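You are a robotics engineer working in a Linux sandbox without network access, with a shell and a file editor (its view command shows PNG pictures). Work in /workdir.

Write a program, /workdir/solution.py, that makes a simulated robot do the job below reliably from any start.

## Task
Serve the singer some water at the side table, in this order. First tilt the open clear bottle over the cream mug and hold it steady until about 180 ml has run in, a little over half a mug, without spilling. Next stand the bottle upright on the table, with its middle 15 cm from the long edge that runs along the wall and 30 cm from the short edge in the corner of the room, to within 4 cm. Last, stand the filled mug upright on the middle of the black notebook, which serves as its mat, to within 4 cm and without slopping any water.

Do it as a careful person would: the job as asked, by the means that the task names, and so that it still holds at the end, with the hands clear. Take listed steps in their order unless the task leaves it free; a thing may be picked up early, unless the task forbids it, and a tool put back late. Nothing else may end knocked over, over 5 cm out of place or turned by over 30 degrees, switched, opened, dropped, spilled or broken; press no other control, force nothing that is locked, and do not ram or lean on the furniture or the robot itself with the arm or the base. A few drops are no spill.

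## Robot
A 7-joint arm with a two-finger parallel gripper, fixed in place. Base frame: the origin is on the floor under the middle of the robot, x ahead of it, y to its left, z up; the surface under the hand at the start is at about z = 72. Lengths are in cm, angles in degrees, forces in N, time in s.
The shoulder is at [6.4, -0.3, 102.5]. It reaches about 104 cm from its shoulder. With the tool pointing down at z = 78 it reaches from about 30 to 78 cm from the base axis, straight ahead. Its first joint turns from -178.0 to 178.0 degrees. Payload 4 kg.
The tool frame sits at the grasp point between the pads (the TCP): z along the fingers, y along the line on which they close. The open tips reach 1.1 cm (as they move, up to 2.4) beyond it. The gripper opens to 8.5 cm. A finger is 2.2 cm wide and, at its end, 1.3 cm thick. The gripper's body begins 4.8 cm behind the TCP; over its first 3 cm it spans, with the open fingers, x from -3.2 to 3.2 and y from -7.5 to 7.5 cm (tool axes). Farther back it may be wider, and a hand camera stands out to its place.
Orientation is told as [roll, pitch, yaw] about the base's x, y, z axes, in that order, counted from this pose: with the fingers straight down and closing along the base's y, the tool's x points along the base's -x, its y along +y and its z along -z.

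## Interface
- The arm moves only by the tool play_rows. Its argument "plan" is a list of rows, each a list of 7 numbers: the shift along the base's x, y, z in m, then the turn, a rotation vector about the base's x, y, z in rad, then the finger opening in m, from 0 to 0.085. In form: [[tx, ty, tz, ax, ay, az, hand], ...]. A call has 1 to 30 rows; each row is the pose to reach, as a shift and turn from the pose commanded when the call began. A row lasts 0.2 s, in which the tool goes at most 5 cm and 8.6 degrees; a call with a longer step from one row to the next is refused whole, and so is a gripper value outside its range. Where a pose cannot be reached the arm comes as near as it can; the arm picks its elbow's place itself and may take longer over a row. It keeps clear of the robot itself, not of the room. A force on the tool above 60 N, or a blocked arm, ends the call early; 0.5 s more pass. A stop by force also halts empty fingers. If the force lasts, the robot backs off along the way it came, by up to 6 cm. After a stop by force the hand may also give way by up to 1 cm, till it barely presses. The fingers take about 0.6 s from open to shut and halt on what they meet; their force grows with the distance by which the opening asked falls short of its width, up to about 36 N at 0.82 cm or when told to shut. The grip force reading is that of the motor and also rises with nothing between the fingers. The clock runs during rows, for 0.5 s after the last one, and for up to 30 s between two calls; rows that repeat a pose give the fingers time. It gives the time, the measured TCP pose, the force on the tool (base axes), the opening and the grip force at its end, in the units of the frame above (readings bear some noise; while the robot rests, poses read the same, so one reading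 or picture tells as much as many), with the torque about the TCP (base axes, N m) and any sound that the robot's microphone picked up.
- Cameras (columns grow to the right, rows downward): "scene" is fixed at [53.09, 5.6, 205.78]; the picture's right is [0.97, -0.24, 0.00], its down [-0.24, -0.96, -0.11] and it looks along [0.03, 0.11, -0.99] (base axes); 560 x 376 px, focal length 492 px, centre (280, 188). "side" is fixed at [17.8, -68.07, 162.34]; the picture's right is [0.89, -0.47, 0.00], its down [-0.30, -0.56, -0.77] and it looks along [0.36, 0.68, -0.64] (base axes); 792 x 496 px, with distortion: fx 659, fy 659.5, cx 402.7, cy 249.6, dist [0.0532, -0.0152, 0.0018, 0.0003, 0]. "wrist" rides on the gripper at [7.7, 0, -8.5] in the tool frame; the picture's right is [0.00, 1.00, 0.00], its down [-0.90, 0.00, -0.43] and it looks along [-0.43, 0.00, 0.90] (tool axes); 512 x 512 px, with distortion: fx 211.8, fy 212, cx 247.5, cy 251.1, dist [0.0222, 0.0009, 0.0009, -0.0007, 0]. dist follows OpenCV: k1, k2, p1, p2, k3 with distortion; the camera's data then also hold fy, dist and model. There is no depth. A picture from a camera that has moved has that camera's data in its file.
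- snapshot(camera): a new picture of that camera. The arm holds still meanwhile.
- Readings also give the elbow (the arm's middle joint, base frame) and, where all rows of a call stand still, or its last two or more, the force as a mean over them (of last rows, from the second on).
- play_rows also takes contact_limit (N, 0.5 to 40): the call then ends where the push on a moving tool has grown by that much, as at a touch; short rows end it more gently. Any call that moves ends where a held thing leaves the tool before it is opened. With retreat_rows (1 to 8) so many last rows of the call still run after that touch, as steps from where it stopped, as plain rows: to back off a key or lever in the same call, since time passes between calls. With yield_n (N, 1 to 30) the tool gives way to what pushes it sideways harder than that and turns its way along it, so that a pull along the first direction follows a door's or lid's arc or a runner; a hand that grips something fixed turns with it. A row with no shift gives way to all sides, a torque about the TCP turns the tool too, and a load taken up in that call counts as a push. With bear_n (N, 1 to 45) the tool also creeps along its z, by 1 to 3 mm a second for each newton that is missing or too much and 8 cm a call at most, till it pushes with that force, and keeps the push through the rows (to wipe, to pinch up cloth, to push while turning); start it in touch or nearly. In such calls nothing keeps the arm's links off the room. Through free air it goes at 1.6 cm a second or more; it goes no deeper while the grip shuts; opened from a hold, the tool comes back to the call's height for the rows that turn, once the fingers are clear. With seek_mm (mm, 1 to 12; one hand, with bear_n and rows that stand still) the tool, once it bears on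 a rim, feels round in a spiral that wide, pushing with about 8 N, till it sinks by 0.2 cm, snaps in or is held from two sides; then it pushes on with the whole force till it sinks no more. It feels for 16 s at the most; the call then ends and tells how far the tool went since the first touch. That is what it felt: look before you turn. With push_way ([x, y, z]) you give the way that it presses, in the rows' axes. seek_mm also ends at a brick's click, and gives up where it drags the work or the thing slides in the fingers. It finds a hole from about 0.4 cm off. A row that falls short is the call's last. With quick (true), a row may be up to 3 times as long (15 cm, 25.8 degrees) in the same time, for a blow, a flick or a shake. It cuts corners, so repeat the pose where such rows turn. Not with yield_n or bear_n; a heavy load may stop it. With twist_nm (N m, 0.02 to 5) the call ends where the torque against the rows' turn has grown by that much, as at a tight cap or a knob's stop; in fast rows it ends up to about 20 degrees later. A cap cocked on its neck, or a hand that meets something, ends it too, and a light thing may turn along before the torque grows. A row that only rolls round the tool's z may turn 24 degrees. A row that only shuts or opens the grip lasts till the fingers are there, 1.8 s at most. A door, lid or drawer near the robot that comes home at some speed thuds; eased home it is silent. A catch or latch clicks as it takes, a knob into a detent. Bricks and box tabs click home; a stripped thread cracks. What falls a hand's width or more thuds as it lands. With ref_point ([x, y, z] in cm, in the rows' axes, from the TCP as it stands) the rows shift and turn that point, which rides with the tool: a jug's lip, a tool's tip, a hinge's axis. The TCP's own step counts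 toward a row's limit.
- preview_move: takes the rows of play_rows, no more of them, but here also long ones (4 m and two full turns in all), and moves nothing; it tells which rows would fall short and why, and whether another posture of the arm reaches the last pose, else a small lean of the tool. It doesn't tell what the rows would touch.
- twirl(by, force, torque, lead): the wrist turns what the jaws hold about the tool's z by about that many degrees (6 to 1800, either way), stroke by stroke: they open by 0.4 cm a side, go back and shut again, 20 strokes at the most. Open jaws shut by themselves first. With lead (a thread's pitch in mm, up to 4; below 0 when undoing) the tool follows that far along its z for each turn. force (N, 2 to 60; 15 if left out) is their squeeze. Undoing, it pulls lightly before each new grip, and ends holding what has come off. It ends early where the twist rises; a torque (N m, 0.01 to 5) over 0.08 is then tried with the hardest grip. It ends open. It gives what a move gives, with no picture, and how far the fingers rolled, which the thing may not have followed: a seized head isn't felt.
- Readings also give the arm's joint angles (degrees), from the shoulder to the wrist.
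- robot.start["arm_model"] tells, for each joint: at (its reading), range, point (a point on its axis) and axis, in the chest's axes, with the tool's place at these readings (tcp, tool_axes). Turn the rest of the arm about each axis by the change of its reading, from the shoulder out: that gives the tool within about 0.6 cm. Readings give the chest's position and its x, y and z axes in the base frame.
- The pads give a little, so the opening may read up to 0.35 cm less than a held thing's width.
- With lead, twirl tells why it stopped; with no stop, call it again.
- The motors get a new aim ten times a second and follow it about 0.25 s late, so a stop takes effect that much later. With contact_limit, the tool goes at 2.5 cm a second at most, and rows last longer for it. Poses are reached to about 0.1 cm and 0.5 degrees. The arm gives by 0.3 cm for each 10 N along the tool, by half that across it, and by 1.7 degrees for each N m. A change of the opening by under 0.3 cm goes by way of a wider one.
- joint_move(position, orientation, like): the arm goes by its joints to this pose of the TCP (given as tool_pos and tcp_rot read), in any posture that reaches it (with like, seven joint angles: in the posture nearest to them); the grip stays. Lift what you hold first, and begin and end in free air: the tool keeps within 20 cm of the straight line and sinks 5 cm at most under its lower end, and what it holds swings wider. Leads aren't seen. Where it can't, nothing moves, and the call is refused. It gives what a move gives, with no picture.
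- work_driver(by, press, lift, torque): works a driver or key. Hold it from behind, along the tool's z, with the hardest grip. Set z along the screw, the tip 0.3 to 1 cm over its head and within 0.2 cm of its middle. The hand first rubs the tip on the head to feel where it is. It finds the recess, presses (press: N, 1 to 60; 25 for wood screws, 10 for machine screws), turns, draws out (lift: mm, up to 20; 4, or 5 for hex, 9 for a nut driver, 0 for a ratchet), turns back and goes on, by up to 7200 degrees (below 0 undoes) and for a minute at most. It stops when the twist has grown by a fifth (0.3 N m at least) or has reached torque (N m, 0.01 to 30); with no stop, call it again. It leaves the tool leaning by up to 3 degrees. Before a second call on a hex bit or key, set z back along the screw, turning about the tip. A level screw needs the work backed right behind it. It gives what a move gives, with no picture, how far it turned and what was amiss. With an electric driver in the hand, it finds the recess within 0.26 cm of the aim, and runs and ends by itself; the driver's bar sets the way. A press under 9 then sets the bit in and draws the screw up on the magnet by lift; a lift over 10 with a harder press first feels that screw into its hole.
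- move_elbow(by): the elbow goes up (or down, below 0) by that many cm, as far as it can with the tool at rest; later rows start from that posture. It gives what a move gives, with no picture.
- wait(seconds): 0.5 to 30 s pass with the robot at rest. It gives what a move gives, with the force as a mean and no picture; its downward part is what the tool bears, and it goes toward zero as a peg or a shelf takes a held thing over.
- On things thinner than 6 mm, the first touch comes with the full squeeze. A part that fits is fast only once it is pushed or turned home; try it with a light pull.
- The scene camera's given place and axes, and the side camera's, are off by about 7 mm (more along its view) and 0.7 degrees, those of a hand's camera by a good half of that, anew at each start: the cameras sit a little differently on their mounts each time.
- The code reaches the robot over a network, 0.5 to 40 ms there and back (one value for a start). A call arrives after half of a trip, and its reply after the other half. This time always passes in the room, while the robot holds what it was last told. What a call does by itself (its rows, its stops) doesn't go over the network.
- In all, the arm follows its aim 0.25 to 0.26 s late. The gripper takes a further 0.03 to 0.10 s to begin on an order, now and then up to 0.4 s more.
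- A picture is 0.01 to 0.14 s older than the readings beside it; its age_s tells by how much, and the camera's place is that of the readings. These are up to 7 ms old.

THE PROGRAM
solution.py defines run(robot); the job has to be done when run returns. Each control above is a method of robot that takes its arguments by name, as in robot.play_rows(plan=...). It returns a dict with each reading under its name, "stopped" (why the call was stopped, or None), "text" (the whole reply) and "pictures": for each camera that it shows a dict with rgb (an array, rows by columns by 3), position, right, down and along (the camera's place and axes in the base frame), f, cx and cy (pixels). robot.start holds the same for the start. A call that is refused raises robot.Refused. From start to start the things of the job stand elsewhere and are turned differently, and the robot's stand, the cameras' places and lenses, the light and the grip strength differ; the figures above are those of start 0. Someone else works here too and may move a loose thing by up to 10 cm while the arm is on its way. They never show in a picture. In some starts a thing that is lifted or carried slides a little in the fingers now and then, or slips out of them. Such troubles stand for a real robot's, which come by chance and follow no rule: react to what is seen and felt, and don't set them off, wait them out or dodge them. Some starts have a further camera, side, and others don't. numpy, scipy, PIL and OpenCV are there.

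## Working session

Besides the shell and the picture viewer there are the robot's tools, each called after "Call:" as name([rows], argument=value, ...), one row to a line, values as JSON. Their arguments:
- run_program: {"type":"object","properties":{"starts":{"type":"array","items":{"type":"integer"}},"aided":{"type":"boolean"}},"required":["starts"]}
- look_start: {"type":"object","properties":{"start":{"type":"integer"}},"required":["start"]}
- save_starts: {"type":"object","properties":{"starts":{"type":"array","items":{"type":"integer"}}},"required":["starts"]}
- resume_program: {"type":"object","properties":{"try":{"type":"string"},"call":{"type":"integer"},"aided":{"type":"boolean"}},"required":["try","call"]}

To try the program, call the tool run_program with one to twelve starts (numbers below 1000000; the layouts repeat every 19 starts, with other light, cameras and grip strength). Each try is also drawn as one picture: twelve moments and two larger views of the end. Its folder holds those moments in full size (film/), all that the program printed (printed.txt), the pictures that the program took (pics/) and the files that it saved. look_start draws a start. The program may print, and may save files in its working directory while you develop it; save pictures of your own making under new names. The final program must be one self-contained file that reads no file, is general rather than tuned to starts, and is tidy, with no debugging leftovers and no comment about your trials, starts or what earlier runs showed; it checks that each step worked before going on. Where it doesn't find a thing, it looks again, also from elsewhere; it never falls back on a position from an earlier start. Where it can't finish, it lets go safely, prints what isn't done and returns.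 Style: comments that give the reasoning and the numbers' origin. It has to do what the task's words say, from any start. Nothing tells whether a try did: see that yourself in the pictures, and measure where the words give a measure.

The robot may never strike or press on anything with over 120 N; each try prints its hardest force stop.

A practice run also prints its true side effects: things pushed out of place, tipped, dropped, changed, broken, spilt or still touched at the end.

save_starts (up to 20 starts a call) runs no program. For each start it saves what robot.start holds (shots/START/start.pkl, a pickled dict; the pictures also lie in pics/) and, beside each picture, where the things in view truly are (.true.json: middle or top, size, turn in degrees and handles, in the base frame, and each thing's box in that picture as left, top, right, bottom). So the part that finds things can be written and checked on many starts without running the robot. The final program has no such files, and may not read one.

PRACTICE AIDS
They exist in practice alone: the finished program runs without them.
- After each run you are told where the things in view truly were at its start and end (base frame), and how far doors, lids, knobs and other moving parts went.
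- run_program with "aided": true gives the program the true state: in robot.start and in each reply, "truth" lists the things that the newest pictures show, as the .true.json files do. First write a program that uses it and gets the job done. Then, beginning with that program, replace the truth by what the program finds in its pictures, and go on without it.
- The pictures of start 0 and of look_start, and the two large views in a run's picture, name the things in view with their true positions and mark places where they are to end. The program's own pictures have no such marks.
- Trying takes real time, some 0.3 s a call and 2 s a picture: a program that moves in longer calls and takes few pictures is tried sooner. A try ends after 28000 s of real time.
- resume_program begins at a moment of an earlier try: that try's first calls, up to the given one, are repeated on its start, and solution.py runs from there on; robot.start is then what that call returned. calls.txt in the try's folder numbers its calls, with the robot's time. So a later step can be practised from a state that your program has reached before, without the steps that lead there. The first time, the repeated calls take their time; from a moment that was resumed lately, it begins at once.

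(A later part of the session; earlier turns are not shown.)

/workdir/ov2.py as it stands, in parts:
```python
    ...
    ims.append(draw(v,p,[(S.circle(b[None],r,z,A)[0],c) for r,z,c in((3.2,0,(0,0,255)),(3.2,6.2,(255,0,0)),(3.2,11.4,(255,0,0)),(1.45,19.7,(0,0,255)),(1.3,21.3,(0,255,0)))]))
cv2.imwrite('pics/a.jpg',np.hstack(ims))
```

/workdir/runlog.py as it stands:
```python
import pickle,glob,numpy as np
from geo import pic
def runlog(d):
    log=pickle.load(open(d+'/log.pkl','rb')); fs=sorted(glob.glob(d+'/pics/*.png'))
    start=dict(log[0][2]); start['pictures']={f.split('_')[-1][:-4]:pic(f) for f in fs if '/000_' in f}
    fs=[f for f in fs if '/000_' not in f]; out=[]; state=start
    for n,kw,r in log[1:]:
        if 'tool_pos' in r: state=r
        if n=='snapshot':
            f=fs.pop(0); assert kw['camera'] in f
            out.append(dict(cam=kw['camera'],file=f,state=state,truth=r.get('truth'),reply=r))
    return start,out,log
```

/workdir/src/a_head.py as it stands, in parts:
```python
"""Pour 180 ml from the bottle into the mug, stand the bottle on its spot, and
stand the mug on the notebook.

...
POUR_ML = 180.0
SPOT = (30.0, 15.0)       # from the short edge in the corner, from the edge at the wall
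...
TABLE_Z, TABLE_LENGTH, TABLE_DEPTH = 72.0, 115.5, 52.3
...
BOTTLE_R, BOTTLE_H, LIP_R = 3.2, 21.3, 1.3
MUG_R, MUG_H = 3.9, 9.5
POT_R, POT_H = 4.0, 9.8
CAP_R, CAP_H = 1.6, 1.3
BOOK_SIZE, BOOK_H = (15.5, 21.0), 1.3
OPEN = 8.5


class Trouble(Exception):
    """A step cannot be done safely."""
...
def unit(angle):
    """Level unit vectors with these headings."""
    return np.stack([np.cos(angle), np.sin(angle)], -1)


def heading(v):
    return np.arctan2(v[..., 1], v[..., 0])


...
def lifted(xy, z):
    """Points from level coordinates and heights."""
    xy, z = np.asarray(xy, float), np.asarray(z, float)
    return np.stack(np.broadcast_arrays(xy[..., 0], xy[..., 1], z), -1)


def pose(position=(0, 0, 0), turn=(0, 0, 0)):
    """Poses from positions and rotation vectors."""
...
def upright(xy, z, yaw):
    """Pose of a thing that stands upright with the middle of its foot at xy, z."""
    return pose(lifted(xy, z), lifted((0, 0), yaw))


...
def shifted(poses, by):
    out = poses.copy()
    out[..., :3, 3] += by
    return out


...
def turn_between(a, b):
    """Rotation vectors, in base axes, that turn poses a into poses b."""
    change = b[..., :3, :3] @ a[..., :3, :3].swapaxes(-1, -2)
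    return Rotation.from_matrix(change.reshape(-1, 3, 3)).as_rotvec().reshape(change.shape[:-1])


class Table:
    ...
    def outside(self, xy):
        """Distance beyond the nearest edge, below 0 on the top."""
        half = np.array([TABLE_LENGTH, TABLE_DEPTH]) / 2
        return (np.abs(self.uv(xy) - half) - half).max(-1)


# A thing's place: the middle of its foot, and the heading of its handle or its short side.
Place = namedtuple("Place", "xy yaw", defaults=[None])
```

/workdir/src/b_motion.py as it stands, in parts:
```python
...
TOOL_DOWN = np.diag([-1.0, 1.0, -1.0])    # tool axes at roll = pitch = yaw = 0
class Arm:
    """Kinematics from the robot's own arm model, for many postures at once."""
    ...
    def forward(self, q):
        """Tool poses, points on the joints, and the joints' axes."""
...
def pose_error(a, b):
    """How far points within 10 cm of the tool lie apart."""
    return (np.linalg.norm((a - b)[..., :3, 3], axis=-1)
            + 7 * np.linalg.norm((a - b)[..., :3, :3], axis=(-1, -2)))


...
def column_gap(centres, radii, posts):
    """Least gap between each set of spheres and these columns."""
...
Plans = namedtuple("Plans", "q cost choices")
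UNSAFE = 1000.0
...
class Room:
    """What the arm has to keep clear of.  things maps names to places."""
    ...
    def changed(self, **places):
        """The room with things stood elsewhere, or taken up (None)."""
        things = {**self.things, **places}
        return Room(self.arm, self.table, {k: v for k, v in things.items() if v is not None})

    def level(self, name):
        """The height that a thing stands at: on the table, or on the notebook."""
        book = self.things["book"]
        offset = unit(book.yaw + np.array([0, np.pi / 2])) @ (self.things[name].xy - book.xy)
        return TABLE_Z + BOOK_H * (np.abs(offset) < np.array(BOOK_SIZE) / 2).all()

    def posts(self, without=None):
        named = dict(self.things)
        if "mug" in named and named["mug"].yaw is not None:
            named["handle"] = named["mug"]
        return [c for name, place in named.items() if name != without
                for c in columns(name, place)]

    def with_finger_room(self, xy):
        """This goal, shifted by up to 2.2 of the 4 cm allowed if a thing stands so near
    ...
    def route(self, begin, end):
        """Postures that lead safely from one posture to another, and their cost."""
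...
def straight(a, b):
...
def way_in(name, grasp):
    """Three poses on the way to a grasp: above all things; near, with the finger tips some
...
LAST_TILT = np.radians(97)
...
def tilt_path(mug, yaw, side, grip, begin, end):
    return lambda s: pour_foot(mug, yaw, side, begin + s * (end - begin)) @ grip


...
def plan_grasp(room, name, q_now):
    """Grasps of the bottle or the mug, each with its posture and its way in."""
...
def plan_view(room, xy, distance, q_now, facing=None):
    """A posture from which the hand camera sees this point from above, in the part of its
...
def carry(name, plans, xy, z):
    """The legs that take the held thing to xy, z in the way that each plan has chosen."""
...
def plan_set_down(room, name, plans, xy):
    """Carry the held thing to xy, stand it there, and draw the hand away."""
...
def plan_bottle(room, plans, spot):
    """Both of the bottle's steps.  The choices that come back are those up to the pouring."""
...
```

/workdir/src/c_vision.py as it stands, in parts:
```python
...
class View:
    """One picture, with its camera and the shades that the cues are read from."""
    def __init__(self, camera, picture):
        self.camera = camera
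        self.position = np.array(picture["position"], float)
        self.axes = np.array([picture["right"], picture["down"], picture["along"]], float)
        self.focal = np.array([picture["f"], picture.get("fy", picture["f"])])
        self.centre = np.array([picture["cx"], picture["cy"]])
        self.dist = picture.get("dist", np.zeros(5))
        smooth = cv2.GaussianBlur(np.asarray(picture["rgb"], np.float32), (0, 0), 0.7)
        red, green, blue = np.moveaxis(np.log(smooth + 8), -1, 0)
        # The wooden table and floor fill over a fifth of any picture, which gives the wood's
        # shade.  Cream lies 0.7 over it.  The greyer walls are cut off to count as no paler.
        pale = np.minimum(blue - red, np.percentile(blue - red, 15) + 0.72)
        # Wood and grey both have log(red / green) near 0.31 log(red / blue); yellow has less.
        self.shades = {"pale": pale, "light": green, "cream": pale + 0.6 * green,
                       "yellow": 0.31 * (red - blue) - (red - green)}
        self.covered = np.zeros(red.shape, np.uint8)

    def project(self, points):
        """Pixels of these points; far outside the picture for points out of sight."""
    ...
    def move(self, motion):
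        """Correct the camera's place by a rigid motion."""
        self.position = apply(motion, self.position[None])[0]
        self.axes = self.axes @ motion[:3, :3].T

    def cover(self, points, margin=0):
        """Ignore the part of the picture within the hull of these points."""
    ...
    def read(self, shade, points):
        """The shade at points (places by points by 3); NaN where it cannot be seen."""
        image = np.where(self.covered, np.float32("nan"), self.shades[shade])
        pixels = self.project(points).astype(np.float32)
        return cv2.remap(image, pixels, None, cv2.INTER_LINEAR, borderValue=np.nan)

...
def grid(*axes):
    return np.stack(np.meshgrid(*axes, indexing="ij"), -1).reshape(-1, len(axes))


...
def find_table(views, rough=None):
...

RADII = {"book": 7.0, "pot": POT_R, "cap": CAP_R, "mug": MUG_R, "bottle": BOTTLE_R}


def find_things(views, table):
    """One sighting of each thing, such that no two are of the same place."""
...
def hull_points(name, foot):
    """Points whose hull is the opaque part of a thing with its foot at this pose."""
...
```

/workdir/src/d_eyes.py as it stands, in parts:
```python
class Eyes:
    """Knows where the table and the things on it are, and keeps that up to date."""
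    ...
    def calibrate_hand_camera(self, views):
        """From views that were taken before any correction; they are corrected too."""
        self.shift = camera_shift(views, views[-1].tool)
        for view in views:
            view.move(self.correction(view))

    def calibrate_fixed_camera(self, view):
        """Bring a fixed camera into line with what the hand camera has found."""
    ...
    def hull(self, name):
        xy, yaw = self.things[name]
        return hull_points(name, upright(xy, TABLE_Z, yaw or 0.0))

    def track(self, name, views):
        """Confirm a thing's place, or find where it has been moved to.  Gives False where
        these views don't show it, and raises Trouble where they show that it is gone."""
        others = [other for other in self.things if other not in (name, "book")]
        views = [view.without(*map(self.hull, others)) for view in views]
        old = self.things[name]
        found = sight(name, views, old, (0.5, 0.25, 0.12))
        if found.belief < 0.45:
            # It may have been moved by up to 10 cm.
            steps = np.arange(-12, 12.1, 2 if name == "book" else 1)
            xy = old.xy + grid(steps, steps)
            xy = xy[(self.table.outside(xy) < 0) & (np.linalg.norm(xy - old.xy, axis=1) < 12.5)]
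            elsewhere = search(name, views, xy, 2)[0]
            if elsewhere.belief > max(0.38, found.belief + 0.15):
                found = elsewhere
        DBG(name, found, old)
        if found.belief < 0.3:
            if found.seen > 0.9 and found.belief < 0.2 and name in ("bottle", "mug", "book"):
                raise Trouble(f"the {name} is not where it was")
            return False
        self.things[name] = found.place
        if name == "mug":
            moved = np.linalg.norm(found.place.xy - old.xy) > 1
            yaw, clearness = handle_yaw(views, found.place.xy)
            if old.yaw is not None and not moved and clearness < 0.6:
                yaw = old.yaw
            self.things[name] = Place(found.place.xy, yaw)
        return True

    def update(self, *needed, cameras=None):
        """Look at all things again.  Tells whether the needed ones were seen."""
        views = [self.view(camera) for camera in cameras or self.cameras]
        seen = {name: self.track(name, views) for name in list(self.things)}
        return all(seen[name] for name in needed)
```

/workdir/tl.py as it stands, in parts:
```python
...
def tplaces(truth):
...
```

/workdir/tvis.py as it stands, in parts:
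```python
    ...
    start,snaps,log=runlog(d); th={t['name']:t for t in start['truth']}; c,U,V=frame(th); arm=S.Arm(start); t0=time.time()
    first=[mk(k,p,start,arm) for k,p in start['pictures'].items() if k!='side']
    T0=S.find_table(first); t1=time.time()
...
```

```bash
cd /workdir && cat > crops.py <<'E'
from tvis import *; import cv2
tiles=[]
for n,k in((24,'scene'),(26,'scene'),(21,'scene'),(27,'scene'),(23,'scene'),(25,'scene'),(32,'side'),(36,'side')):
    d=glob.glob(f'runs/00[56]_start{n}')[0]
    start,snaps,log=runlog(d); tp=tplaces(start['truth']); p=start['pictures'][k]; v=S.View(k,p)
    x,y=v.project(S.lifted(tp['mug'][0],72+5)); x,y=int(x),int(y); r=32 if k=='scene' else 64
    cut=lambda a:cv2.resize(a[max(0,y-r):y+r,max(0,x-r):x+r],(160,160),interpolation=cv2.INTER_CUBIC)
    g=lambda s,f:np.dstack([np.clip(100+(v.shades[s]-np.median(v.shades[s]))*f,0,255).astype(np.uint8)]*3)
    tiles.append(np.vstack([cut(p['rgb'][...,::-1].copy()),cut(g('pale',150)),cut(g('cream',120))]))
cv2.imwrite('pics/a.jpg',np.hstack(tiles))
E
python3 crops.py
```

```text
(no output)
```

View /workdir/pics/a.jpg

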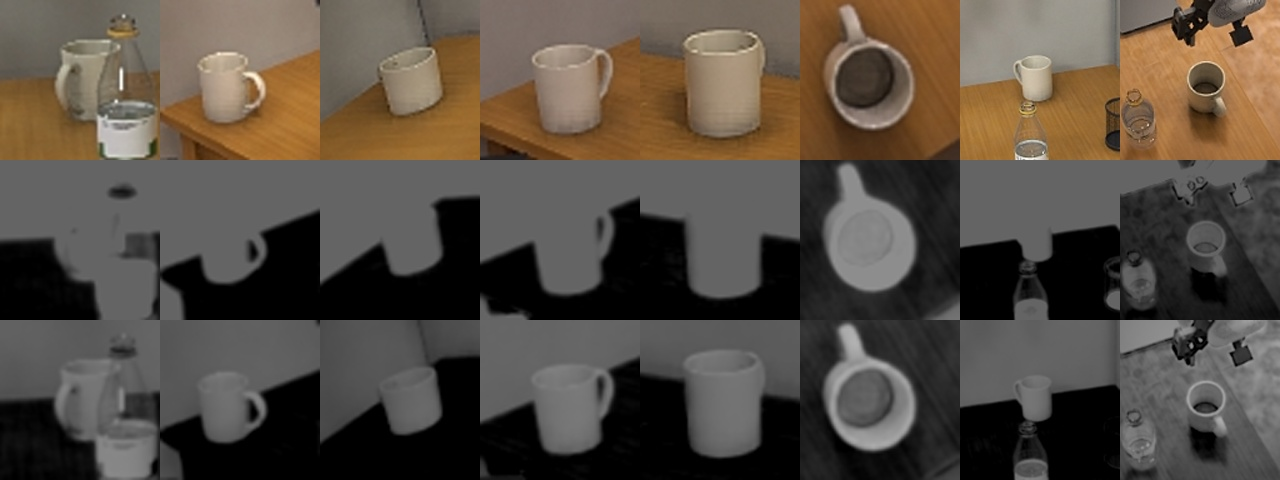

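```bash
cd /workdir && python3 - <<'E'
import numpy as np
def cap(tilt,prof,lip):
    z=np.linspace(0.2,21.3,212); r=np.interp(z,*prof); t=np.radians(tilt)
    depth=np.clip(((21.3-z)*np.cos(t)-lip*np.sin(t))/np.sin(t)/r,-1,1)
    return np.sum(r*r*(np.pi/2+np.arcsin(depth)+depth*np.sqrt(1-depth**2)))*0.1
for prof,lip in((([0,13,19,21.3],[3.1,3.1,1.15,1.15]),1.15),(([0,13,19,21.3],[3.15,3.15,1.3,1.3]),1.3),(([0,21.3],[3.1,3.1]),1.15)):
    print([ (t,round(cap(t,prof,lip))) for t in (70,76,80,82,84,86,88,90,92,94)])
E
cat runs/004_start1/printed.txt | head -70
```

```text
[(70, 452), (76, 407), (80, 345), (82, 302), (84, 258), (86, 212), (88, 166), (90, 122), (92, 82), (94, 47)]
[(70, 463), (76, 411), (80, 342), (82, 298), (84, 252), (86, 205), (88, 159), (90, 115), (92, 75), (94, 41)]
[(70, 526), (76, 473), (80, 406), (82, 362), (84, 315), (86, 267), (88, 219), (90, 172), (92, 129), (94, 91)]
[-76.7  37.9   1.4  74.8  -9.8  57.8  -8.5] [-76.7  37.8   1.2  75.   -9.5  57.5  -8.9]
[-112.9   71.1  -53.1   74.5  -14.3   84.   117. ] [-113.1   71.2  -53.6   74.6  -13.8   83.7  116.5]
above 19.3 [-113.1   71.2  -53.6   74.6  -13.8   83.7  116.5] 8.54 0.0 [('water bottle', [35.9, -34.3, 82.6], 0, {}), ('mug', [41.4, -19.4, 76.7], 0, {})]
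near 21.3 [-111.8   79.   -50.5   73.   -10.5   80.9  121.5] 8.54 0.2 [('water bottle', [35.9, -34.3, 82.6], 0, {}), ('mug', [41.4, -19.4, 76.7], 0, {})]
at 23.2 [-108.2   81.6  -50.4   83.   -10.8   66.5  123.6] 8.54 0.1 [('water bottle', [35.9, -34.3, 82.6], 0, {}), ('mug', [41.4, -19.4, 76.7], 0, {})]
empty 0.06
shut 33.2 [-108.3   81.6  -50.5   83.   -10.9   66.6  123.6] 5.95 42.0 [('water bottle', [35.9, -34.3, 82.7], 0, {}), ('mug', [41.4, -19.4, 76.7], 0, {})]
full 3.14 3.17
lifted 55.6 [-109.1   78.5  -51.8   84.6  -12.    67.2  122. ] 5.95 41.8 [('water bottle', [35.8, -34.2, 85.6], 0, {}), ('mug', [41.4, -19.4, 76.7], 0, {})]
beside 59.4 [-99.5  79.9 -51.4  73.   -5.3  86.4 122.9] 5.95 41.5 [('water bottle', [34.7, -31.1, 86.1], 0, {}), ('mug', [41.4, -19.4, 76.7], 0, {})]
3.21
50 49.9 [3.19, 3.23] [0.06, -0.02, 0.01] []
60 60.3 [3.08, 3.27] [0.05, -0.04, 0.03] []
tilt 91.9 [-78.1  40.7 -36.8 104.2  16.6  46.3  96. ] 5.95 41.9 [('water bottle', [35.9, -29.0, 83.6], 60, {}), ('mug', [41.4, -19.4, 76.7], 0, {})]
66 65.8 [3.12, 3.1] [0.05, -0.05, -0.01] []
70 69.9 [3.24, 3.25] [0.08, -0.04, -0.01] []
72 72.2 [3.33, 3.14] [0.05, -0.06, -0.02] []
74 74.1 [3.09, 3.1] [0.07, -0.05, 0.01] []
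76 75.7 [3.26, 3.2] [0.07, -0.04, -0.01] []
tilt 142.7 [-62.1  35.3 -25.1 109.3  27.9  40.8  79.6] 5.95 41.6 [('water bottle', [35.6, -29.6, 82.6], 76, {}), ('mug', [41.4, -19.4, 76.7], 0, {})]
78 78.3 [3.2, 3.13] [0.05, -0.05, 0.02] []
80 79.9 [2.99, 3.22] [0.06, -0.02, -0.01] []
tilt 163.0 [-57.5  33.8 -22.1 110.1  31.1  40.9  74.8] 5.95 41.7 [('water bottle', [35.5, -29.9, 83.1], 80, {}), ('mug', [41.4, -19.4, 76.7], 0, {})]
82 82.0 [3.18, 3.18] [0.03, -0.04, 0.01] []
84 83.9 [3.13, 3.0] [0.03, -0.02, 0.04] []
tilt 183.4 [-52.8  32.4 -19.5 110.7  34.2  42.2  70.1] 5.95 41.2 [('water bottle', [35.5, -29.7, 83.8], 84, {}), ('mug', [41.4, -19.4, 76.7], 0, {})]
86 86.2 [2.71, 2.61] [0.03, 0.01, -0.01] []
88 87.9 [2.48, 2.16] [0.02, -0.03, 0.0] []
2.13 2.18
back 228.9 [-99.3  79.7 -50.6  73.1  -6.   86.2 123.8] 5.95 39.8 [('water bottle', [34.8, -31.0, 86.0], 0, {}), ('mug', [41.4, -19.4, 76.7], 0, {})]
clock: 228.9
tool_pos: [34.78, -31.14, 84.34]
tcp_rot: [0.9, 72.2, -119.2]
force: [0.1, -0.2, -2.1]
mean force: [0.0, -0.06, -2.18]
ft_torque: [-0.01, 0.01, -0.01]
grip_width: 5.95
grip_force: 39.8
joint angles: [-99.3, 79.7, -50.6, 73.1, -6.0, 86.2, 123.8]
elbow: [-1.55, -40.69, 110.24]
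chest position: [0.01, 0.01, 102.49]
chest axes: [[1.0, 0.0, 0.0], [0.0, 1.0, 0.0], [0.0, 0.0, 1.0]]
```

```bash
cd /workdir && python3 - <<'E'
def rep(a,b):
    global s
    assert a in s,a
    s=s.replace(a,b)
s=open('src/b_motion.py').read()
rep('''    def level(self, name):
        """The height that a thing stands at: on the table, or on the notebook."""
        book = self.things["book"]
        offset = unit(book.yaw + np.array([0, np.pi / 2])) @ (self.things[name].xy - book.xy)
        return TABLE_Z + BOOK_H * (np.abs(offset) < np.array(BOOK_SIZE) / 2).all()

''','''    def level(self, name):
        return standing_height(self.things[name].xy, self.things["book"])

    def differs_from(self, other):
        """Whether a thing stands so differently that plans have to be made anew."""
        return any(np.linalg.norm(place.xy - other.things[name].xy) > 1.5
                   for name, place in self.things.items())

''')
open('src/b_motion.py','w').write(s)
s=open('src/a_head.py').read()
rep('''Place = namedtuple("Place", "xy yaw", defaults=[None])
''','''Place = namedtuple("Place", "xy yaw", defaults=[None])


def beyond_book(xy, book):
    """Distance beyond the notebook's nearest edge, below 0 on its cover."""
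    offset = (xy - book.xy) @ unit(book.yaw + np.array([0, np.pi / 2])).T
    return (np.abs(offset) - np.array(BOOK_SIZE) / 2).max(-1)


def standing_height(xy, book):
    return TABLE_Z + BOOK_H * (beyond_book(xy, book) < 0)
''')
open('src/a_head.py','w').write(s)
s=open('src/c_vision.py').read()
rep('''over a fifth of any picture''','''over a tenth of any picture''')
rep('''np.percentile(blue - red, 15) + 0.72''','''np.percentile(blue - red, 8) + 0.75''')
open('src/c_vision.py','w').write(s)
E
cat > src/exec_part.py <<'E'
# ------------------------------------------------------------------- moving
class Hand:
    """The robot's controls, in terms of poses and paths."""

    def __init__(self, robot):
        self.robot, self.state, self.opening = robot, robot.start, OPEN
        self.load = None      # the name of what is held
        self.grip = None      # the tool in that thing's frame

    @property
    def tool(self):
        turn = Rotation.from_euler("xyz", self.state["tcp_rot"], degrees=True)
        out = pose(self.state["tool_pos"])
        out[:3, :3] = turn.as_matrix() @ TOOL_DOWN
        return out

    @property
    def foot(self):
        """The pose of what is held."""
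        return self.tool @ np.linalg.inv(self.grip)

    @property
    def q(self):
        return np.radians(self.state["joint angles"])

    def play(self, poses, **options):
        """One row per pose.  Rows count from the measured pose, so errors don't add up."""
        now = self.tool
        rows = np.c_[(poses - now)[:, :3, 3] / 100, turn_between(now, poses),
                     np.full(len(poses), self.opening / 100)]
        self.state = self.robot.play_rows(plan=rows.tolist(), **options)
        if self.load and not self.spans(self.load):
            raise Trouble(f"the {self.load} slipped out of the fingers")
        return self.state["stopped"]

    def spans(self, name):
        """Whether the fingers are on this thing's wall.  They press in by about 0.4 cm."""
        return -0.9 < self.state["grip_width"] - 2 * RADII[name] < 0.3

    def glide(self, path, speed=14.0, degrees_a_second=25.0):
        """Follow a path from rest to rest, gently enough for open water."""
        marks = np.array([path(s).reshape(4, 4) for s in np.linspace(0, 1, 13)])
        length = np.linalg.norm(np.diff(marks[:, :3, 3], axis=0), axis=1).max() * 12
        angle = np.degrees(np.linalg.norm(turn_between(marks[:-1], marks[1:]), axis=1).max()) * 12
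        if length < 0.05 and angle < 0.1:
            return
        rows = 5 * max(length / speed, angle / degrees_a_second, np.sqrt(length / 5), 0.6)
        calls = int(np.ceil(rows / 30))
        ease = (1 - np.cos(np.linspace(0, np.pi, int(np.ceil(rows / calls)) + 1)[1:])) / 2
        for call in range(calls):
            poses = np.array([path((call + s) / calls).reshape(4, 4) for s in ease])
            stopped = self.play(poses)
            if stopped or pose_error(self.tool, poses[-1]) > 1.0:
                raise Trouble(f"a move fell short ({stopped or 'out of reach'})")

    def move_to(self, goal):
        self.glide(straight(self.tool, goal.reshape(4, 4)))

    def feel_toward(self, goal, force, step):
        """Go straight in rows of this length.  Tells whether a touch ended the move."""
        path = straight(self.tool, goal)
        rows = max(2, int(np.ceil(pose_error(self.tool, goal) / step)))
        for part in np.array_split(np.linspace(0, 1, rows + 1)[1:], int(np.ceil(rows / 30))):
            if self.play(np.array([path(s) for s in part]), contact_limit=force):
                return True
        if pose_error(self.tool, goal) > 1.0:
            raise Trouble("a move fell short (out of reach)")
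        return False

    def take_posture(self, arm, q):
        goal = arm.forward(q[None])[0][0]
        angles = Rotation.from_matrix(goal[:3, :3] @ TOOL_DOWN).as_euler("xyz", degrees=True)
        self.state = self.robot.joint_move(position=goal[:3, 3].tolist(),
                                           orientation=angles.tolist(),
                                           like=np.degrees(q).tolist())
        if self.state["stopped"]:
            raise Trouble(f"a move fell short ({self.state['stopped']})")

    def shut(self):
        self.opening = 0.0
        self.play(np.array([self.tool] * 3))

    def open(self):
        self.load, self.opening = None, OPEN
        self.play(np.array([self.tool] * 3))

    def weight(self, seconds):
        """The downward force on the tool, as a mean over this time.  Its noise is about
        0.13 N in a mean over 1 s, and falls with the root of the time."""
        self.state = self.robot.wait(seconds=seconds)
        if self.load and not self.spans(self.load):
            raise Trouble(f"the {self.load} slipped out of the fingers")
        return -self.state["mean force"][2]


E
python3 - <<'E'
def rep(a,b):
    global s
    assert a in s,a
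    s=s.replace(a,b)
s=open('/workdir/src/c_vision.py').read()
rep('''RADII = {"book": 7.0, "pot": POT_R, "cap": CAP_R, "mug": MUG_R, "bottle": BOTTLE_R}


''','')
open('/workdir/src/c_vision.py','w').write(s)
s=open('/workdir/src/a_head.py').read()
rep('''OPEN = 8.5
''','''RADII = {"book": 7.0, "pot": POT_R, "cap": CAP_R, "mug": MUG_R, "bottle": BOTTLE_R}
OPEN = 8.5
''')
open('/workdir/src/a_head.py','w').write(s)
s=open('/workdir/src/d_eyes.py').read()
rep('''        old = self.things[name]
''','''        old = self.things[name]
        if name != "book":
            # The cues are laid out for things on the bare table.
            for view in views:
                view.move(pose((0, 0, TABLE_Z - standing_height(old.xy, self.things["book"]))))
''')
rep('''found.belief < 0.3:''','''found.belief < 0.25:''')
rep('''found.belief < 0.2 and''','''found.belief < 0.15 and''')
rep('''        return hull_points(name, upright(xy, TABLE_Z, yaw or 0.0))''','''        return hull_points(name, upright(xy, standing_height(xy, self.things["book"]), yaw or 0.0))''')
s+='''
    def check_grip(self):
        self.view("wrist")
'''
open('/workdir/src/d_eyes.py','w').write(s)
E
cat > src/d_job.py <<'E'


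# ------------------------------------------------------------------ the job
ML_WEIGHT = 0.00981
# Near level, each degree of tilt lets 0.23 N of water out of this bottle, and at
# 97.4 degrees that line comes to no weight at all.  Both were weighed in the hand.
WEIGHT_A_DEGREE, EMPTY_DEGREES = 0.23, 97.4
# Places over the table to look at: two that cover it, then others if something is missing.
SURVEY = [[(30, 18), (85, 18)], [(55, 30), (15, 30)], [(100, 35), (60, 12)]]


class Job:
    def __init__(self, robot):
        self.robot, self.arm, self.hand = robot, Arm(robot.start), Hand(robot)
        self.eyes = Eyes(robot, self.arm, self.hand)
        self.full_weight, self.poured = None, 0.0

    @property
    def room(self):
        return Room(self.arm, self.eyes.table, dict(self.eyes.things))

    def goal(self, name, room):
        xy = room.table.xy(SPOT) if name == "bottle" else room.things["book"].xy
        return room.with_finger_room(xy)

    # ---- getting about with an empty hand
    def go(self, q):
        way, cost = self.room.route(self.hand.q, q)
        DBG("go", len(way), cost)
        if cost > UNSAFE / 2:
            raise Trouble("no safe way was found for the arm")
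        for q in way:
            self.hand.take_posture(self.arm, q)

    def survey(self):
        """Find the table and everything on it, from high above with the hand camera."""
        eyes, hand = self.eyes, self.hand
        first = eyes.table is None
        views = [eyes.view(camera, self.robot.start["pictures"][camera] if first else None)
                 for camera in (eyes.cameras if first else ["wrist"])]
        if first:
            eyes.table = find_table(views)
        eyes.things, views = {}, [view for view in views if view.camera == "wrist"]
        for targets in SURVEY:
            for xy in sorted(eyes.table.xy(targets), key=lambda xy: np.linalg.norm(xy - hand.tool[:2, 3])):
                self.go(plan_view(self.room, xy, 50, hand.q, heading(-eyes.table.axes[1])))
                views.append(eyes.view("wrist"))
            if not eyes.shift.any():
                eyes.calibrate_hand_camera(views)
                eyes.table = find_table(views, eyes.table)
            found = find_things(views[-4:], eyes.table)
            DBG("survey", found)
            missing = [name for name in found if found[name].belief < 0.4]
            if not missing:
                break
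        if {"bottle", "mug", "book"} & set(missing):
            raise Trouble("not found standing on the table: " + ", ".join(missing))
        eyes.things = {name: found[name].place for name in found if found[name].belief > 0.3}
        eyes.track("mug", views[-4:])
        if first:
            for camera in set(eyes.cameras) - {"wrist"}:
                eyes.calibrate_fixed_camera(eyes.view(camera))

    # ---- picking up
    def pick_up(self, name, plan_the_rest):
        """Grasp a thing in a way that suits the steps to come, and lift it clear."""
        hand, eyes = self.hand, self.eyes
        for _ in range(5):
            room = self.room
            cleared = room.changed(**{name: None})
            plan = plan_the_rest(cleared, plan_grasp(room, name, hand.q), self.goal(name, cleared))
            choice = {key: value[0] for key, value in plan.choices.items()}
            DBG("plan", name, plan.cost, {k: v for k, v in choice.items() if np.ndim(v) == 0})
            self.go(choice["q_above"])
            if self.approach(name, choice["yaw"], choice["grip"], room):
                break
        else:
            raise Trouble(f"the {name} keeps being moved")
        hand.shut()
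        if not hand.spans(name):
            raise Trouble(f"the fingers missed the {name}")
        foot = upright(eyes.things[name].xy, self.room.level(name), choice["yaw"])
        place = eyes.things.pop(name)
        hand.load, hand.grip = name, np.linalg.inv(foot) @ hand.tool
        self.handle = (place.yaw or 0.0) - choice["yaw"]
        eyes.check_grip()
        hand.move_to(shifted(hand.tool, (0, 0, 3)))
        if hand.weight(2) < 0.6:
            raise Trouble(f"the {name} did not come up")

    def approach(self, name, yaw, grip, planned):
        """Go in by stages, with a look before each.  If something has been moved since
        the plan was made, back out and give False."""
        hand, eyes = self.hand, self.eyes
        for stage in range(3):
            if not eyes.update(name, cameras=["wrist"] if stage else None):
                raise Trouble(f"the {name} cannot be seen")
            room = self.room
            if room.differs_from(planned):
                self.withdraw()
                return False
            grasp = upright(room.things[name].xy, room.level(name), yaw) @ grip
            _, near, entry = way_in(name, grasp)
            if stage == 0:
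                hand.move_to(near)
            elif hand.feel_toward(entry if stage == 1 else grasp, force=4, step=0.45):
                raise Trouble(f"the hand touched something on its way to the {name}")
        return True

    def withdraw(self):
        """Draw the open hand back from whatever is between the fingers, and up."""
        hand = self.hand
        above, near, entry = way_in("mug", hand.tool)
        if hand.tool[2, 3] < TABLE_Z + MUG_H + 3.5:
            hand.move_to(entry)
            hand.move_to(near)
        if hand.tool[2, 3] < above[2, 3] - 1:
            hand.move_to(shifted(hand.tool, (0, 0, above[2, 3] - hand.tool[2, 3])))

    # ---- carrying
    def held_plans(self):
        choices = dict(foot=self.hand.foot, grip=self.hand.grip, handle=np.array(self.handle))
        return Plans(self.hand.q[None], np.zeros(1), {k: v[None] for k, v in choices.items()})

    def bring(self, needed, plan_in):
        """Carry the held thing as plan_in(room) says, until a look on arrival shows the
        room still to be as planned.  Gives the plan's choices."""
        hand, eyes = self.hand, self.eyes
        eyes.check_grip()
        eyes.update()
        for _ in range(5):
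            room = self.room
            plan, end = plan_in(room)
            DBG("carry", plan.cost, {k: v for k, v in plan.choices.items() if np.ndim(v) == 1})
            for leg in carry(hand.load, plan, end[:2], end[2]):
                hand.glide(leg.path)
            eyes.check_grip()
            if not eyes.update(*needed):
                raise Trouble(f"the {needed[0]} cannot be seen")
            if not self.room.differs_from(room):
                return {key: value[0] for key, value in plan.choices.items()}
        raise Trouble("things keep being moved")

    def lower_and_let_go(self, xy):
        """Lower the held thing upright till it touches, and only then open the fingers."""
        hand, eyes, name = self.hand, self.eyes, self.hand.load
        level, yaw = standing_height(xy, eyes.things["book"]), heading(hand.foot[:2, 0])
        hand.move_to(upright(xy, hand.foot[2, 3], yaw) @ hand.grip)
        # Rows of 0.12 cm: the stop comes 0.25 s late, which then presses with under 10 N.
        touched = hand.feel_toward(upright(xy, level - 2, yaw) @ hand.grip, force=2.5, step=0.12)
        DBG("touch", touched, hand.foot[2, 3] - level, hand.state["force"])
        if not touched:
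            raise Trouble(f"the {name} met nothing to stand on")
        eyes.things[name] = Place(hand.foot[:2, 3], yaw + self.handle if name == "mug" else None)
        hand.open()
        self.withdraw()

    def stand(self, name):
        """Stand the bottle or the mug on its goal, and see that it stays there."""
        def plan_in(room):
            xy = self.goal(name, room)
            plan = plan_set_down(room, name, self.held_plans(), xy)
            return plan, lifted(xy, plan.choices["height"][0].clip(max=TABLE_Z + 3.5))

        if self.hand.load != name:
            self.pick_up(name, lambda room, plans, xy: plan_set_down(room, name, plans, xy))
        self.bring(["book"] if name == "mug" else [], plan_in)
        self.lower_and_let_go(self.goal(name, self.room))
        if not self.eyes.update(name) or self.miss(name) > 3.0:
            raise Trouble(f"the {name} does not stand on its place")

    def miss(self, name):
        things = self.eyes.things
        goal = self.eyes.table.xy(SPOT) if name == "bottle" else things["book"].xy
        return np.linalg.norm(things[name].xy - goal)

    # ---- pouring
    def pour(self):
        def plan_in(room):
            plan = plan_bottle(room, self.held_plans(), self.goal("bottle", room))
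            return plan, plan.choices["beside"][0, :3, 3]

        hand, eyes = self.hand, self.eyes
        if hand.load != "bottle":
            self.pick_up("bottle", plan_bottle)
        choice = self.bring(["mug"], plan_in)
        self.tilt, self.aim = 0.0, (choice["end_yaw"], choice["side"])
        try:
            self.meter_out()
        finally:
            if hand.spans("bottle"):
                self.tilt_to(0)

    def tilt_to(self, degrees, degrees_a_second=25.0):
        """Tilt the bottle about its lip, which stays over the mug."""
        hand = self.hand
        path = tilt_path(self.eyes.things["mug"].xy, *self.aim, hand.grip,
                         np.radians(self.tilt), np.radians(degrees))
        if pose_error(hand.tool, path(0)) > 0.4:
            hand.move_to(path(0))
        hand.glide(path, degrees_a_second=degrees_a_second)
        self.tilt = degrees

    def meter_out(self):
        """Pour by weight.  The bottle is weighed before and after at the same tilt, well
        short of pouring; in between it is tilted on in ever smaller steps."""
        hand, eyes = self.hand, self.eyes
        resting = EMPTY_DEGREES - hand.weight(2) / WEIGHT_A_DEGREE - 14
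        self.tilt_to(resting)
        weight = hand.weight(12)
        self.full_weight = self.full_weight or weight
        wanted = self.full_weight - POUR_ML * ML_WEIGHT
        for _ in range(3):
            self.poured = (self.full_weight - weight) / ML_WEIGHT
            DBG("poured", self.poured, weight)
            if self.poured > POUR_ML - 12:
                return
            room = self.room
            eyes.check_grip()
            eyes.update()
            if self.room.differs_from(room):
                raise Trouble("something was moved just before the pouring")
            self.tilt_to(EMPTY_DEGREES - weight / WEIGHT_A_DEGREE - 2, 8)
            while True:
                weight = hand.weight(4)
                DBG("tilt", self.tilt, weight)
                if weight - wanted < 0.07 or self.tilt > np.degrees(LAST_TILT):
                    break
                self.tilt_to(self.tilt + np.clip(0.45 * (weight - wanted) / WEIGHT_A_DEGREE, 0.3, 2))
            self.tilt_to(resting)
            weight = hand.weight(12)
        raise Trouble("too little water came out")

    # ---- when a step has gone wrong
    def let_go_safely(self):
        """Stand whatever is still held on the nearest free place, and clear the hand."""
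        hand = self.hand
        if hand.load and hand.spans(hand.load):
            room, here = self.room, hand.foot[:2, 3]
            xy = here + grid(np.arange(-20, 21.0, 2), np.arange(-20, 21.0, 2))
            gap = column_gap(lifted(xy[:, None], TABLE_Z), RADII[hand.load], room.posts())
            edge = np.abs(beyond_book(xy, room.things["book"]))
            xy = xy[(gap > 4) & (edge > 4.5) & (room.table.outside(xy) < -5)]
            for spot in xy[np.argsort(np.linalg.norm(xy - here, axis=1))][:40:4]:
                try:
                    plan = plan_set_down(room, hand.load, self.held_plans(), spot)
                except Trouble:
                    continue
                for leg in carry(hand.load, plan, spot, TABLE_Z + 3):
                    hand.glide(leg.path)
                here = spot
                break
            self.lower_and_let_go(here)
        else:
            hand.open()
            self.withdraw()


def run(robot):
    job = Job(robot)
    steps = [("find the things", job.survey),
             (f"pour {POUR_ML:.0f} ml into the mug", job.pour),
             ("stand the bottle on its spot", lambda: job.stand("bottle")),
             ("stand the mug on the notebook", lambda: job.stand("mug"))]
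    setbacks = 0
    while steps:
        try:
            steps[0][1]()
            steps.pop(0)
        except (Trouble, robot.Refused) as trouble:
            print(f"While trying to {steps[0][0]}: {trouble}")
            setbacks += 1
            try:
                job.let_go_safely()
            except (Trouble, robot.Refused) as more:
                print(f"While letting go: {more}")
                break
            if setbacks > 5:
                break
            if steps[0][1] != job.survey:
                steps.insert(0, ("find the things again", job.survey))
    if steps:
        print("Not done: " + "; ".join(text for text, _ in steps))
    else:
        print(f"Done: {job.poured:.0f} ml poured, the bottle {job.miss('bottle'):.1f} cm "
              f"and the mug {job.miss('mug'):.1f} cm from their places")
E
cat > src/spy.py <<'E'


# DEV ONLY
import pickle as _pk, sys as _sys, time as _time
_run=run
_spy=[None]
def _fmt(x):
    if isinstance(x,Sighting): return f"{_fmt(x.place)}b{x.belief:.2f}/{x.seen:.1f}"
    if isinstance(x,Place): return f"({x.xy[0]:.1f},{x.xy[1]:.1f}"+(f",{np.degrees(x.yaw):.0f})" if x.yaw is not None else ")")
    if isinstance(x,dict): return ' '.join(f"{k}={_fmt(v)}" for k,v in x.items())
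    if isinstance(x,(float,np.floating)): return f"{x:.2f}"
    return str(x)
def DBG(*a):
    s=_spy[0]
    print(f"[{len(s.log)-1 if s else 0} t{s.clock if s else 0:.0f}]",*map(_fmt,a))
class _Spy:
    def __init__(s,r): s.r=r; s.clock=0; s.start=r.start; s.Refused=r.Refused; s.log=[('start',{},{k:v for k,v in r.start.items() if k!='pictures'})]
    def __getattr__(s,n):
        def f(**kw):
            o=getattr(s.r,n)(**kw); s.log.append((n,kw,{k:v for k,v in o.items() if k!='pictures'})); s.clock=o.get('clock',s.clock)
            if o.get('stopped'): DBG('STOP',n,o['stopped'])
            return o
        return f
def run(robot):
    np.set_printoptions(precision=2,suppress=True,linewidth=200)
    s=_spy[0]=_Spy(robot); real=_sys.stdout
    _sys.stdout=open('out.txt','w',buffering=1); t=_time.time()
    try: _run(s)
    except Exception:
        import traceback; print(traceback.format_exc())
    finally:
        _pk.dump(s.log,open('log.pkl','wb')); _sys.stdout=real
        print('\n'.join(l.rstrip() for l in open('out.txt') if l[0]!='['),f'({_time.time()-t:.0f}s real)')
E
cat > build.sh <<'E'
#!/bin/bash
# ./build.sh -> dev build (logging);  ./build.sh final -> clean build
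cd /workdir; P="src/a_head.py src/b_motion.py src/exec_part.py src/c_vision.py src/d_eyes.py src/d_job.py"
if [ "$1" = final ]; then cat $P | grep -v '^ *DBG(' > solution.py; else cat $P src/spy.py > solution.py; fi
python3 -c "import ast;ast.parse(open('/workdir/solution.py').read())"
E
./build.sh
```

```text
(no output)
```

Call:
run_program(starts=[38], aided=true)

```text
start 38: the program ran to its end; ended at 230 s after 115 calls; force stops 0; side effects: none; picture: runs/008_start38/film.png
truly, at the start (base frame, cm): water bottle middle [54.8, 6.7, 82.6], turned -78.0 degrees; mug middle [35.0, 17.3, 76.7], turned -132.0 degrees; side table top top [59.0, 20.2, 72.0], turned 135.0 degrees; notebook middle [86.5, -9.3, 72.6], turned 66.0 degrees
truly, at the end (base frame, cm): water bottle middle [48.3, 48.6, 82.6], turned -70.0 degrees; mug middle [87.1, -10.8, 78.0], turned -70.0 degrees; side table top top [59.0, 20.2, 72.0], turned 135.0 degrees; notebook middle [86.6, -9.3, 72.6], turned 66.0 degrees; lid middle [82.9, 9.1, 72.6], turned 135.0 degrees; pen pot middle [71.2, 29.2, 76.9], turned 135.0 degrees
Done: 181 ml poured, the bottle 0.5 cm and the mug 0.1 cm from their places (983s real)
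```

```bash
cd /workdir; cat runs/008_start38/out.txt; ls runs/008_start38/pics/*.png | wc -l
```

```text
[0 t0] go 1 2.28
[2 t10] go 1 1.66
[4 t13] survey book=(86.8,-8.6,66)b0.64/1.2 pot=(71.2,29.8)b0.65/2.6 cap=(83.0,9.8)b0.68/2.0 mug=(36.1,18.6)b0.51/2.5 bottle=(55.0,7.0)b0.56/2.0
[4 t13] mug (36.1,18.6)b0.51/2.5 (36.1,18.6)
[6 t13] plan bottle [12.04] pitch=0.31 yaw=1.75 turn=0.41 side=0.00 end_yaw=2.16 before=4.68 height=75.00 bulge=0.00
[6 t13] go 1 3.16
[10 t33] book (86.8,-8.7,66)b0.71/2.0 (86.8,-8.6,66)
[10 t33] pot (71.2,29.8)b0.59/2.0 (71.2,29.8)
[10 t33] cap (83.1,9.8)b0.65/2.0 (83.0,9.8)
[10 t33] mug (36.1,18.7,231)b0.68/2.9 (36.1,18.6,231)
[10 t33] bottle (54.7,7.1)b0.63/2.2 (55.0,7.0)
[12 t36] book (85.5,-10.0,59)b0.00/0.0 (86.8,-8.7,66)
[12 t36] pot (71.3,30.2)b0.61/1.0 (71.2,29.8)
[12 t36] cap (82.9,9.6)b0.66/0.9 (83.1,9.8)
[12 t36] mug (35.9,19.0,228)b0.55/1.0 (36.1,18.7,228)
[12 t36] bottle (54.6,7.5)b0.61/1.0 (54.7,7.1)
[14 t41] book (85.5,-10.0,59)b0.00/0.0 (86.8,-8.7,66)
[14 t41] pot (71.5,30.3)b0.59/1.0 (71.3,30.2)
[14 t41] cap (81.6,8.3)b0.00/0.0 (82.9,9.6)
[14 t41] mug (36.0,18.9,228)b0.54/1.0 (35.9,19.0,228)
[14 t41] bottle (54.8,7.4)b0.30/0.8 (54.6,7.5)
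[23 t49] book (86.8,-8.7,66)b0.68/1.7 (86.8,-8.7,66)
[23 t49] pot (71.1,29.7)b0.61/2.0 (71.5,30.3)
[23 t49] cap (82.9,9.8)b0.56/1.0 (82.9,9.6)
[23 t49] mug (36.1,18.7,228)b0.69/2.3 (36.0,18.9,228)
[23 t49] carry [7.51] handle=[-1.75] turn=[0.4] side=[0.] end_yaw=[2.15] before=[0.] height=[75.] bulge=[0.]
[30 t57] book (86.7,-8.7,66)b0.70/1.8 (86.8,-8.7,66)
[30 t57] pot (71.1,29.7)b0.40/1.0 (71.1,29.7)
[30 t57] cap (82.9,9.8)b0.56/1.0 (82.9,9.8)
[30 t57] mug (36.1,18.8,228)b0.66/2.1 (36.1,18.7,228)
[33 t77] poured 0.00 3.17
[37 t77] book (86.8,-8.7,66)b0.71/2.0 (86.7,-8.7,66)
[37 t77] pot (71.1,29.7)b0.54/2.0 (71.1,29.7)
[37 t77] cap (83.1,9.8)b0.66/2.0 (82.9,9.8)
[37 t77] mug (36.1,18.7,228)b0.46/2.0 (36.1,18.8,228)
[39 t84] tilt 81.62 3.27
[41 t90] tilt 83.62 3.12
[43 t96] tilt 85.62 3.02
[45 t101] tilt 87.62 2.99
[47 t107] tilt 89.62 2.73
[49 t112] tilt 91.62 2.19
[51 t118] tilt 93.15 1.92
[53 t124] tilt 94.16 1.67
[55 t130] tilt 94.68 1.58
[57 t135] tilt 95.03 1.39
[59 t150] poured 181.45 1.39
[64 t153] book (86.8,-8.7,66)b0.69/1.8 (86.8,-8.7,66)
[64 t153] pot (71.1,29.7)b0.41/1.0 (71.1,29.7)
[64 t153] cap (82.9,9.8)b0.56/1.0 (83.1,9.8)
[64 t153] mug (36.1,18.7,228)b0.65/2.2 (36.1,18.7,228)
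[64 t153] carry [3.11] handle=[-1.75] turn=[-0.39] end_yaw=[1.76] before=[0.] height=[75.] bulge=[10.]
[71 t163] book (86.7,-8.7,66)b0.71/2.0 (86.8,-8.7,66)
[71 t163] pot (71.1,29.8)b0.54/1.6 (71.1,29.7)
[71 t163] cap (83.1,9.8)b0.67/2.0 (82.9,9.8)
[71 t163] mug (36.1,18.6,228)b0.67/2.0 (36.1,18.7,228)
[74 t171] STOP play_rows stopped in row 6: the force on the tool changed by as much as was asked; the commanded pose now lies on the row's line, as far along as the tool got
[74 t171] touch True 0.24 [0.9, 0.3, 0.4]
[81 t178] book (86.8,-8.7,66)b0.71/2.0 (86.7,-8.7,66)
[81 t178] pot (71.1,29.7)b0.54/2.0 (71.1,29.8)
[81 t178] cap (83.1,9.8)b0.66/2.0 (83.1,9.8)
[81 t178] mug (36.1,18.6,228)b0.67/2.0 (36.1,18.6,228)
[81 t178] bottle (48.2,49.0)b0.53/2.0 (48.4,48.6)
[81 t178] plan mug [10.23] pitch=0.96 yaw=4.54 handle=-0.56 turn=1.09 end_yaw=-0.66 before=7.13 height=75.00 bulge=0.00
[81 t178] go 2 5.79
[86 t194] book (86.7,-8.7,66)b0.69/2.2 (86.8,-8.7,66)
[86 t194] pot (71.1,29.7)b0.54/2.0 (71.1,29.7)
[86 t194] cap (83.1,9.8)b0.66/2.0 (83.1,9.8)
[86 t194] mug (36.1,18.5,228)b0.74/3.0 (36.1,18.6,228)
[86 t194] bottle (47.9,48.8)b0.44/1.8 (48.2,49.0)
[88 t197] book (85.4,-10.0,59)b0.00/0.0 (86.7,-8.7,66)
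[88 t197] pot (69.8,28.4)b0.00/0.0 (71.1,29.7)
[88 t197] cap (81.8,8.4)b0.00/0.0 (83.1,9.8)
[88 t197] mug (36.1,18.4,228)b0.59/1.0 (36.1,18.5,228)
[88 t197] bottle (46.6,47.5)b0.00/0.0 (47.9,48.8)
[90 t202] book (85.4,-10.0,59)b0.00/0.0 (86.7,-8.7,66)
[90 t202] pot (69.8,28.4)b0.00/0.0 (71.1,29.7)
[90 t202] cap (81.8,8.4)b0.00/0.0 (83.1,9.8)
[90 t202] mug (36.1,18.3,228)b0.28/0.5 (36.1,18.4,228)
[90 t202] bottle (46.6,47.5)b0.00/0.0 (47.9,48.8)
[99 t210] book (86.8,-8.7,66)b0.71/2.0 (86.7,-8.7,66)
[99 t210] pot (71.1,29.7)b0.54/2.0 (71.1,29.7)
[99 t210] cap (83.1,9.8)b0.66/2.0 (83.1,9.8)
[99 t210] bottle (47.9,48.8)b0.49/1.0 (47.9,48.8)
[99 t210] carry [3.06] handle=[-0.56] turn=[1.09] end_yaw=[-0.66] before=[0.] height=[75.] bulge=[0.]
[106 t217] book (86.7,-9.3,67)b0.63/1.3 (86.8,-8.7,66)
[106 t217] pot (71.1,29.7)b0.54/2.0 (71.1,29.7)
[106 t217] cap (83.1,9.8)b0.61/1.9 (83.1,9.8)
[106 t217] bottle (47.9,48.8)b0.47/1.6 (47.9,48.8)
[108 t223] STOP play_rows stopped in row 16: the force on the tool changed by as much as was asked; the commanded pose now lies on the row's line, as far along as the tool got
[108 t223] touch True -0.02 [0.3, 0.2, -2.8]
[115 t230] book (86.7,-9.2,67)b0.70/1.9 (86.7,-9.3,67)
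[115 t230] pot (71.1,29.8)b0.52/2.0 (71.1,29.7)
[115 t230] cap (83.1,9.8)b0.66/2.0 (83.1,9.8)
[115 t230] bottle (47.9,48.8)b0.40/2.0 (47.9,48.8)
[115 t230] mug (86.7,-9.3,-70)b0.43/2.0 (86.7,-9.5,-70)
Done: 181 ml poured, the bottle 0.5 cm and the mug 0.1 cm from their places
53
```

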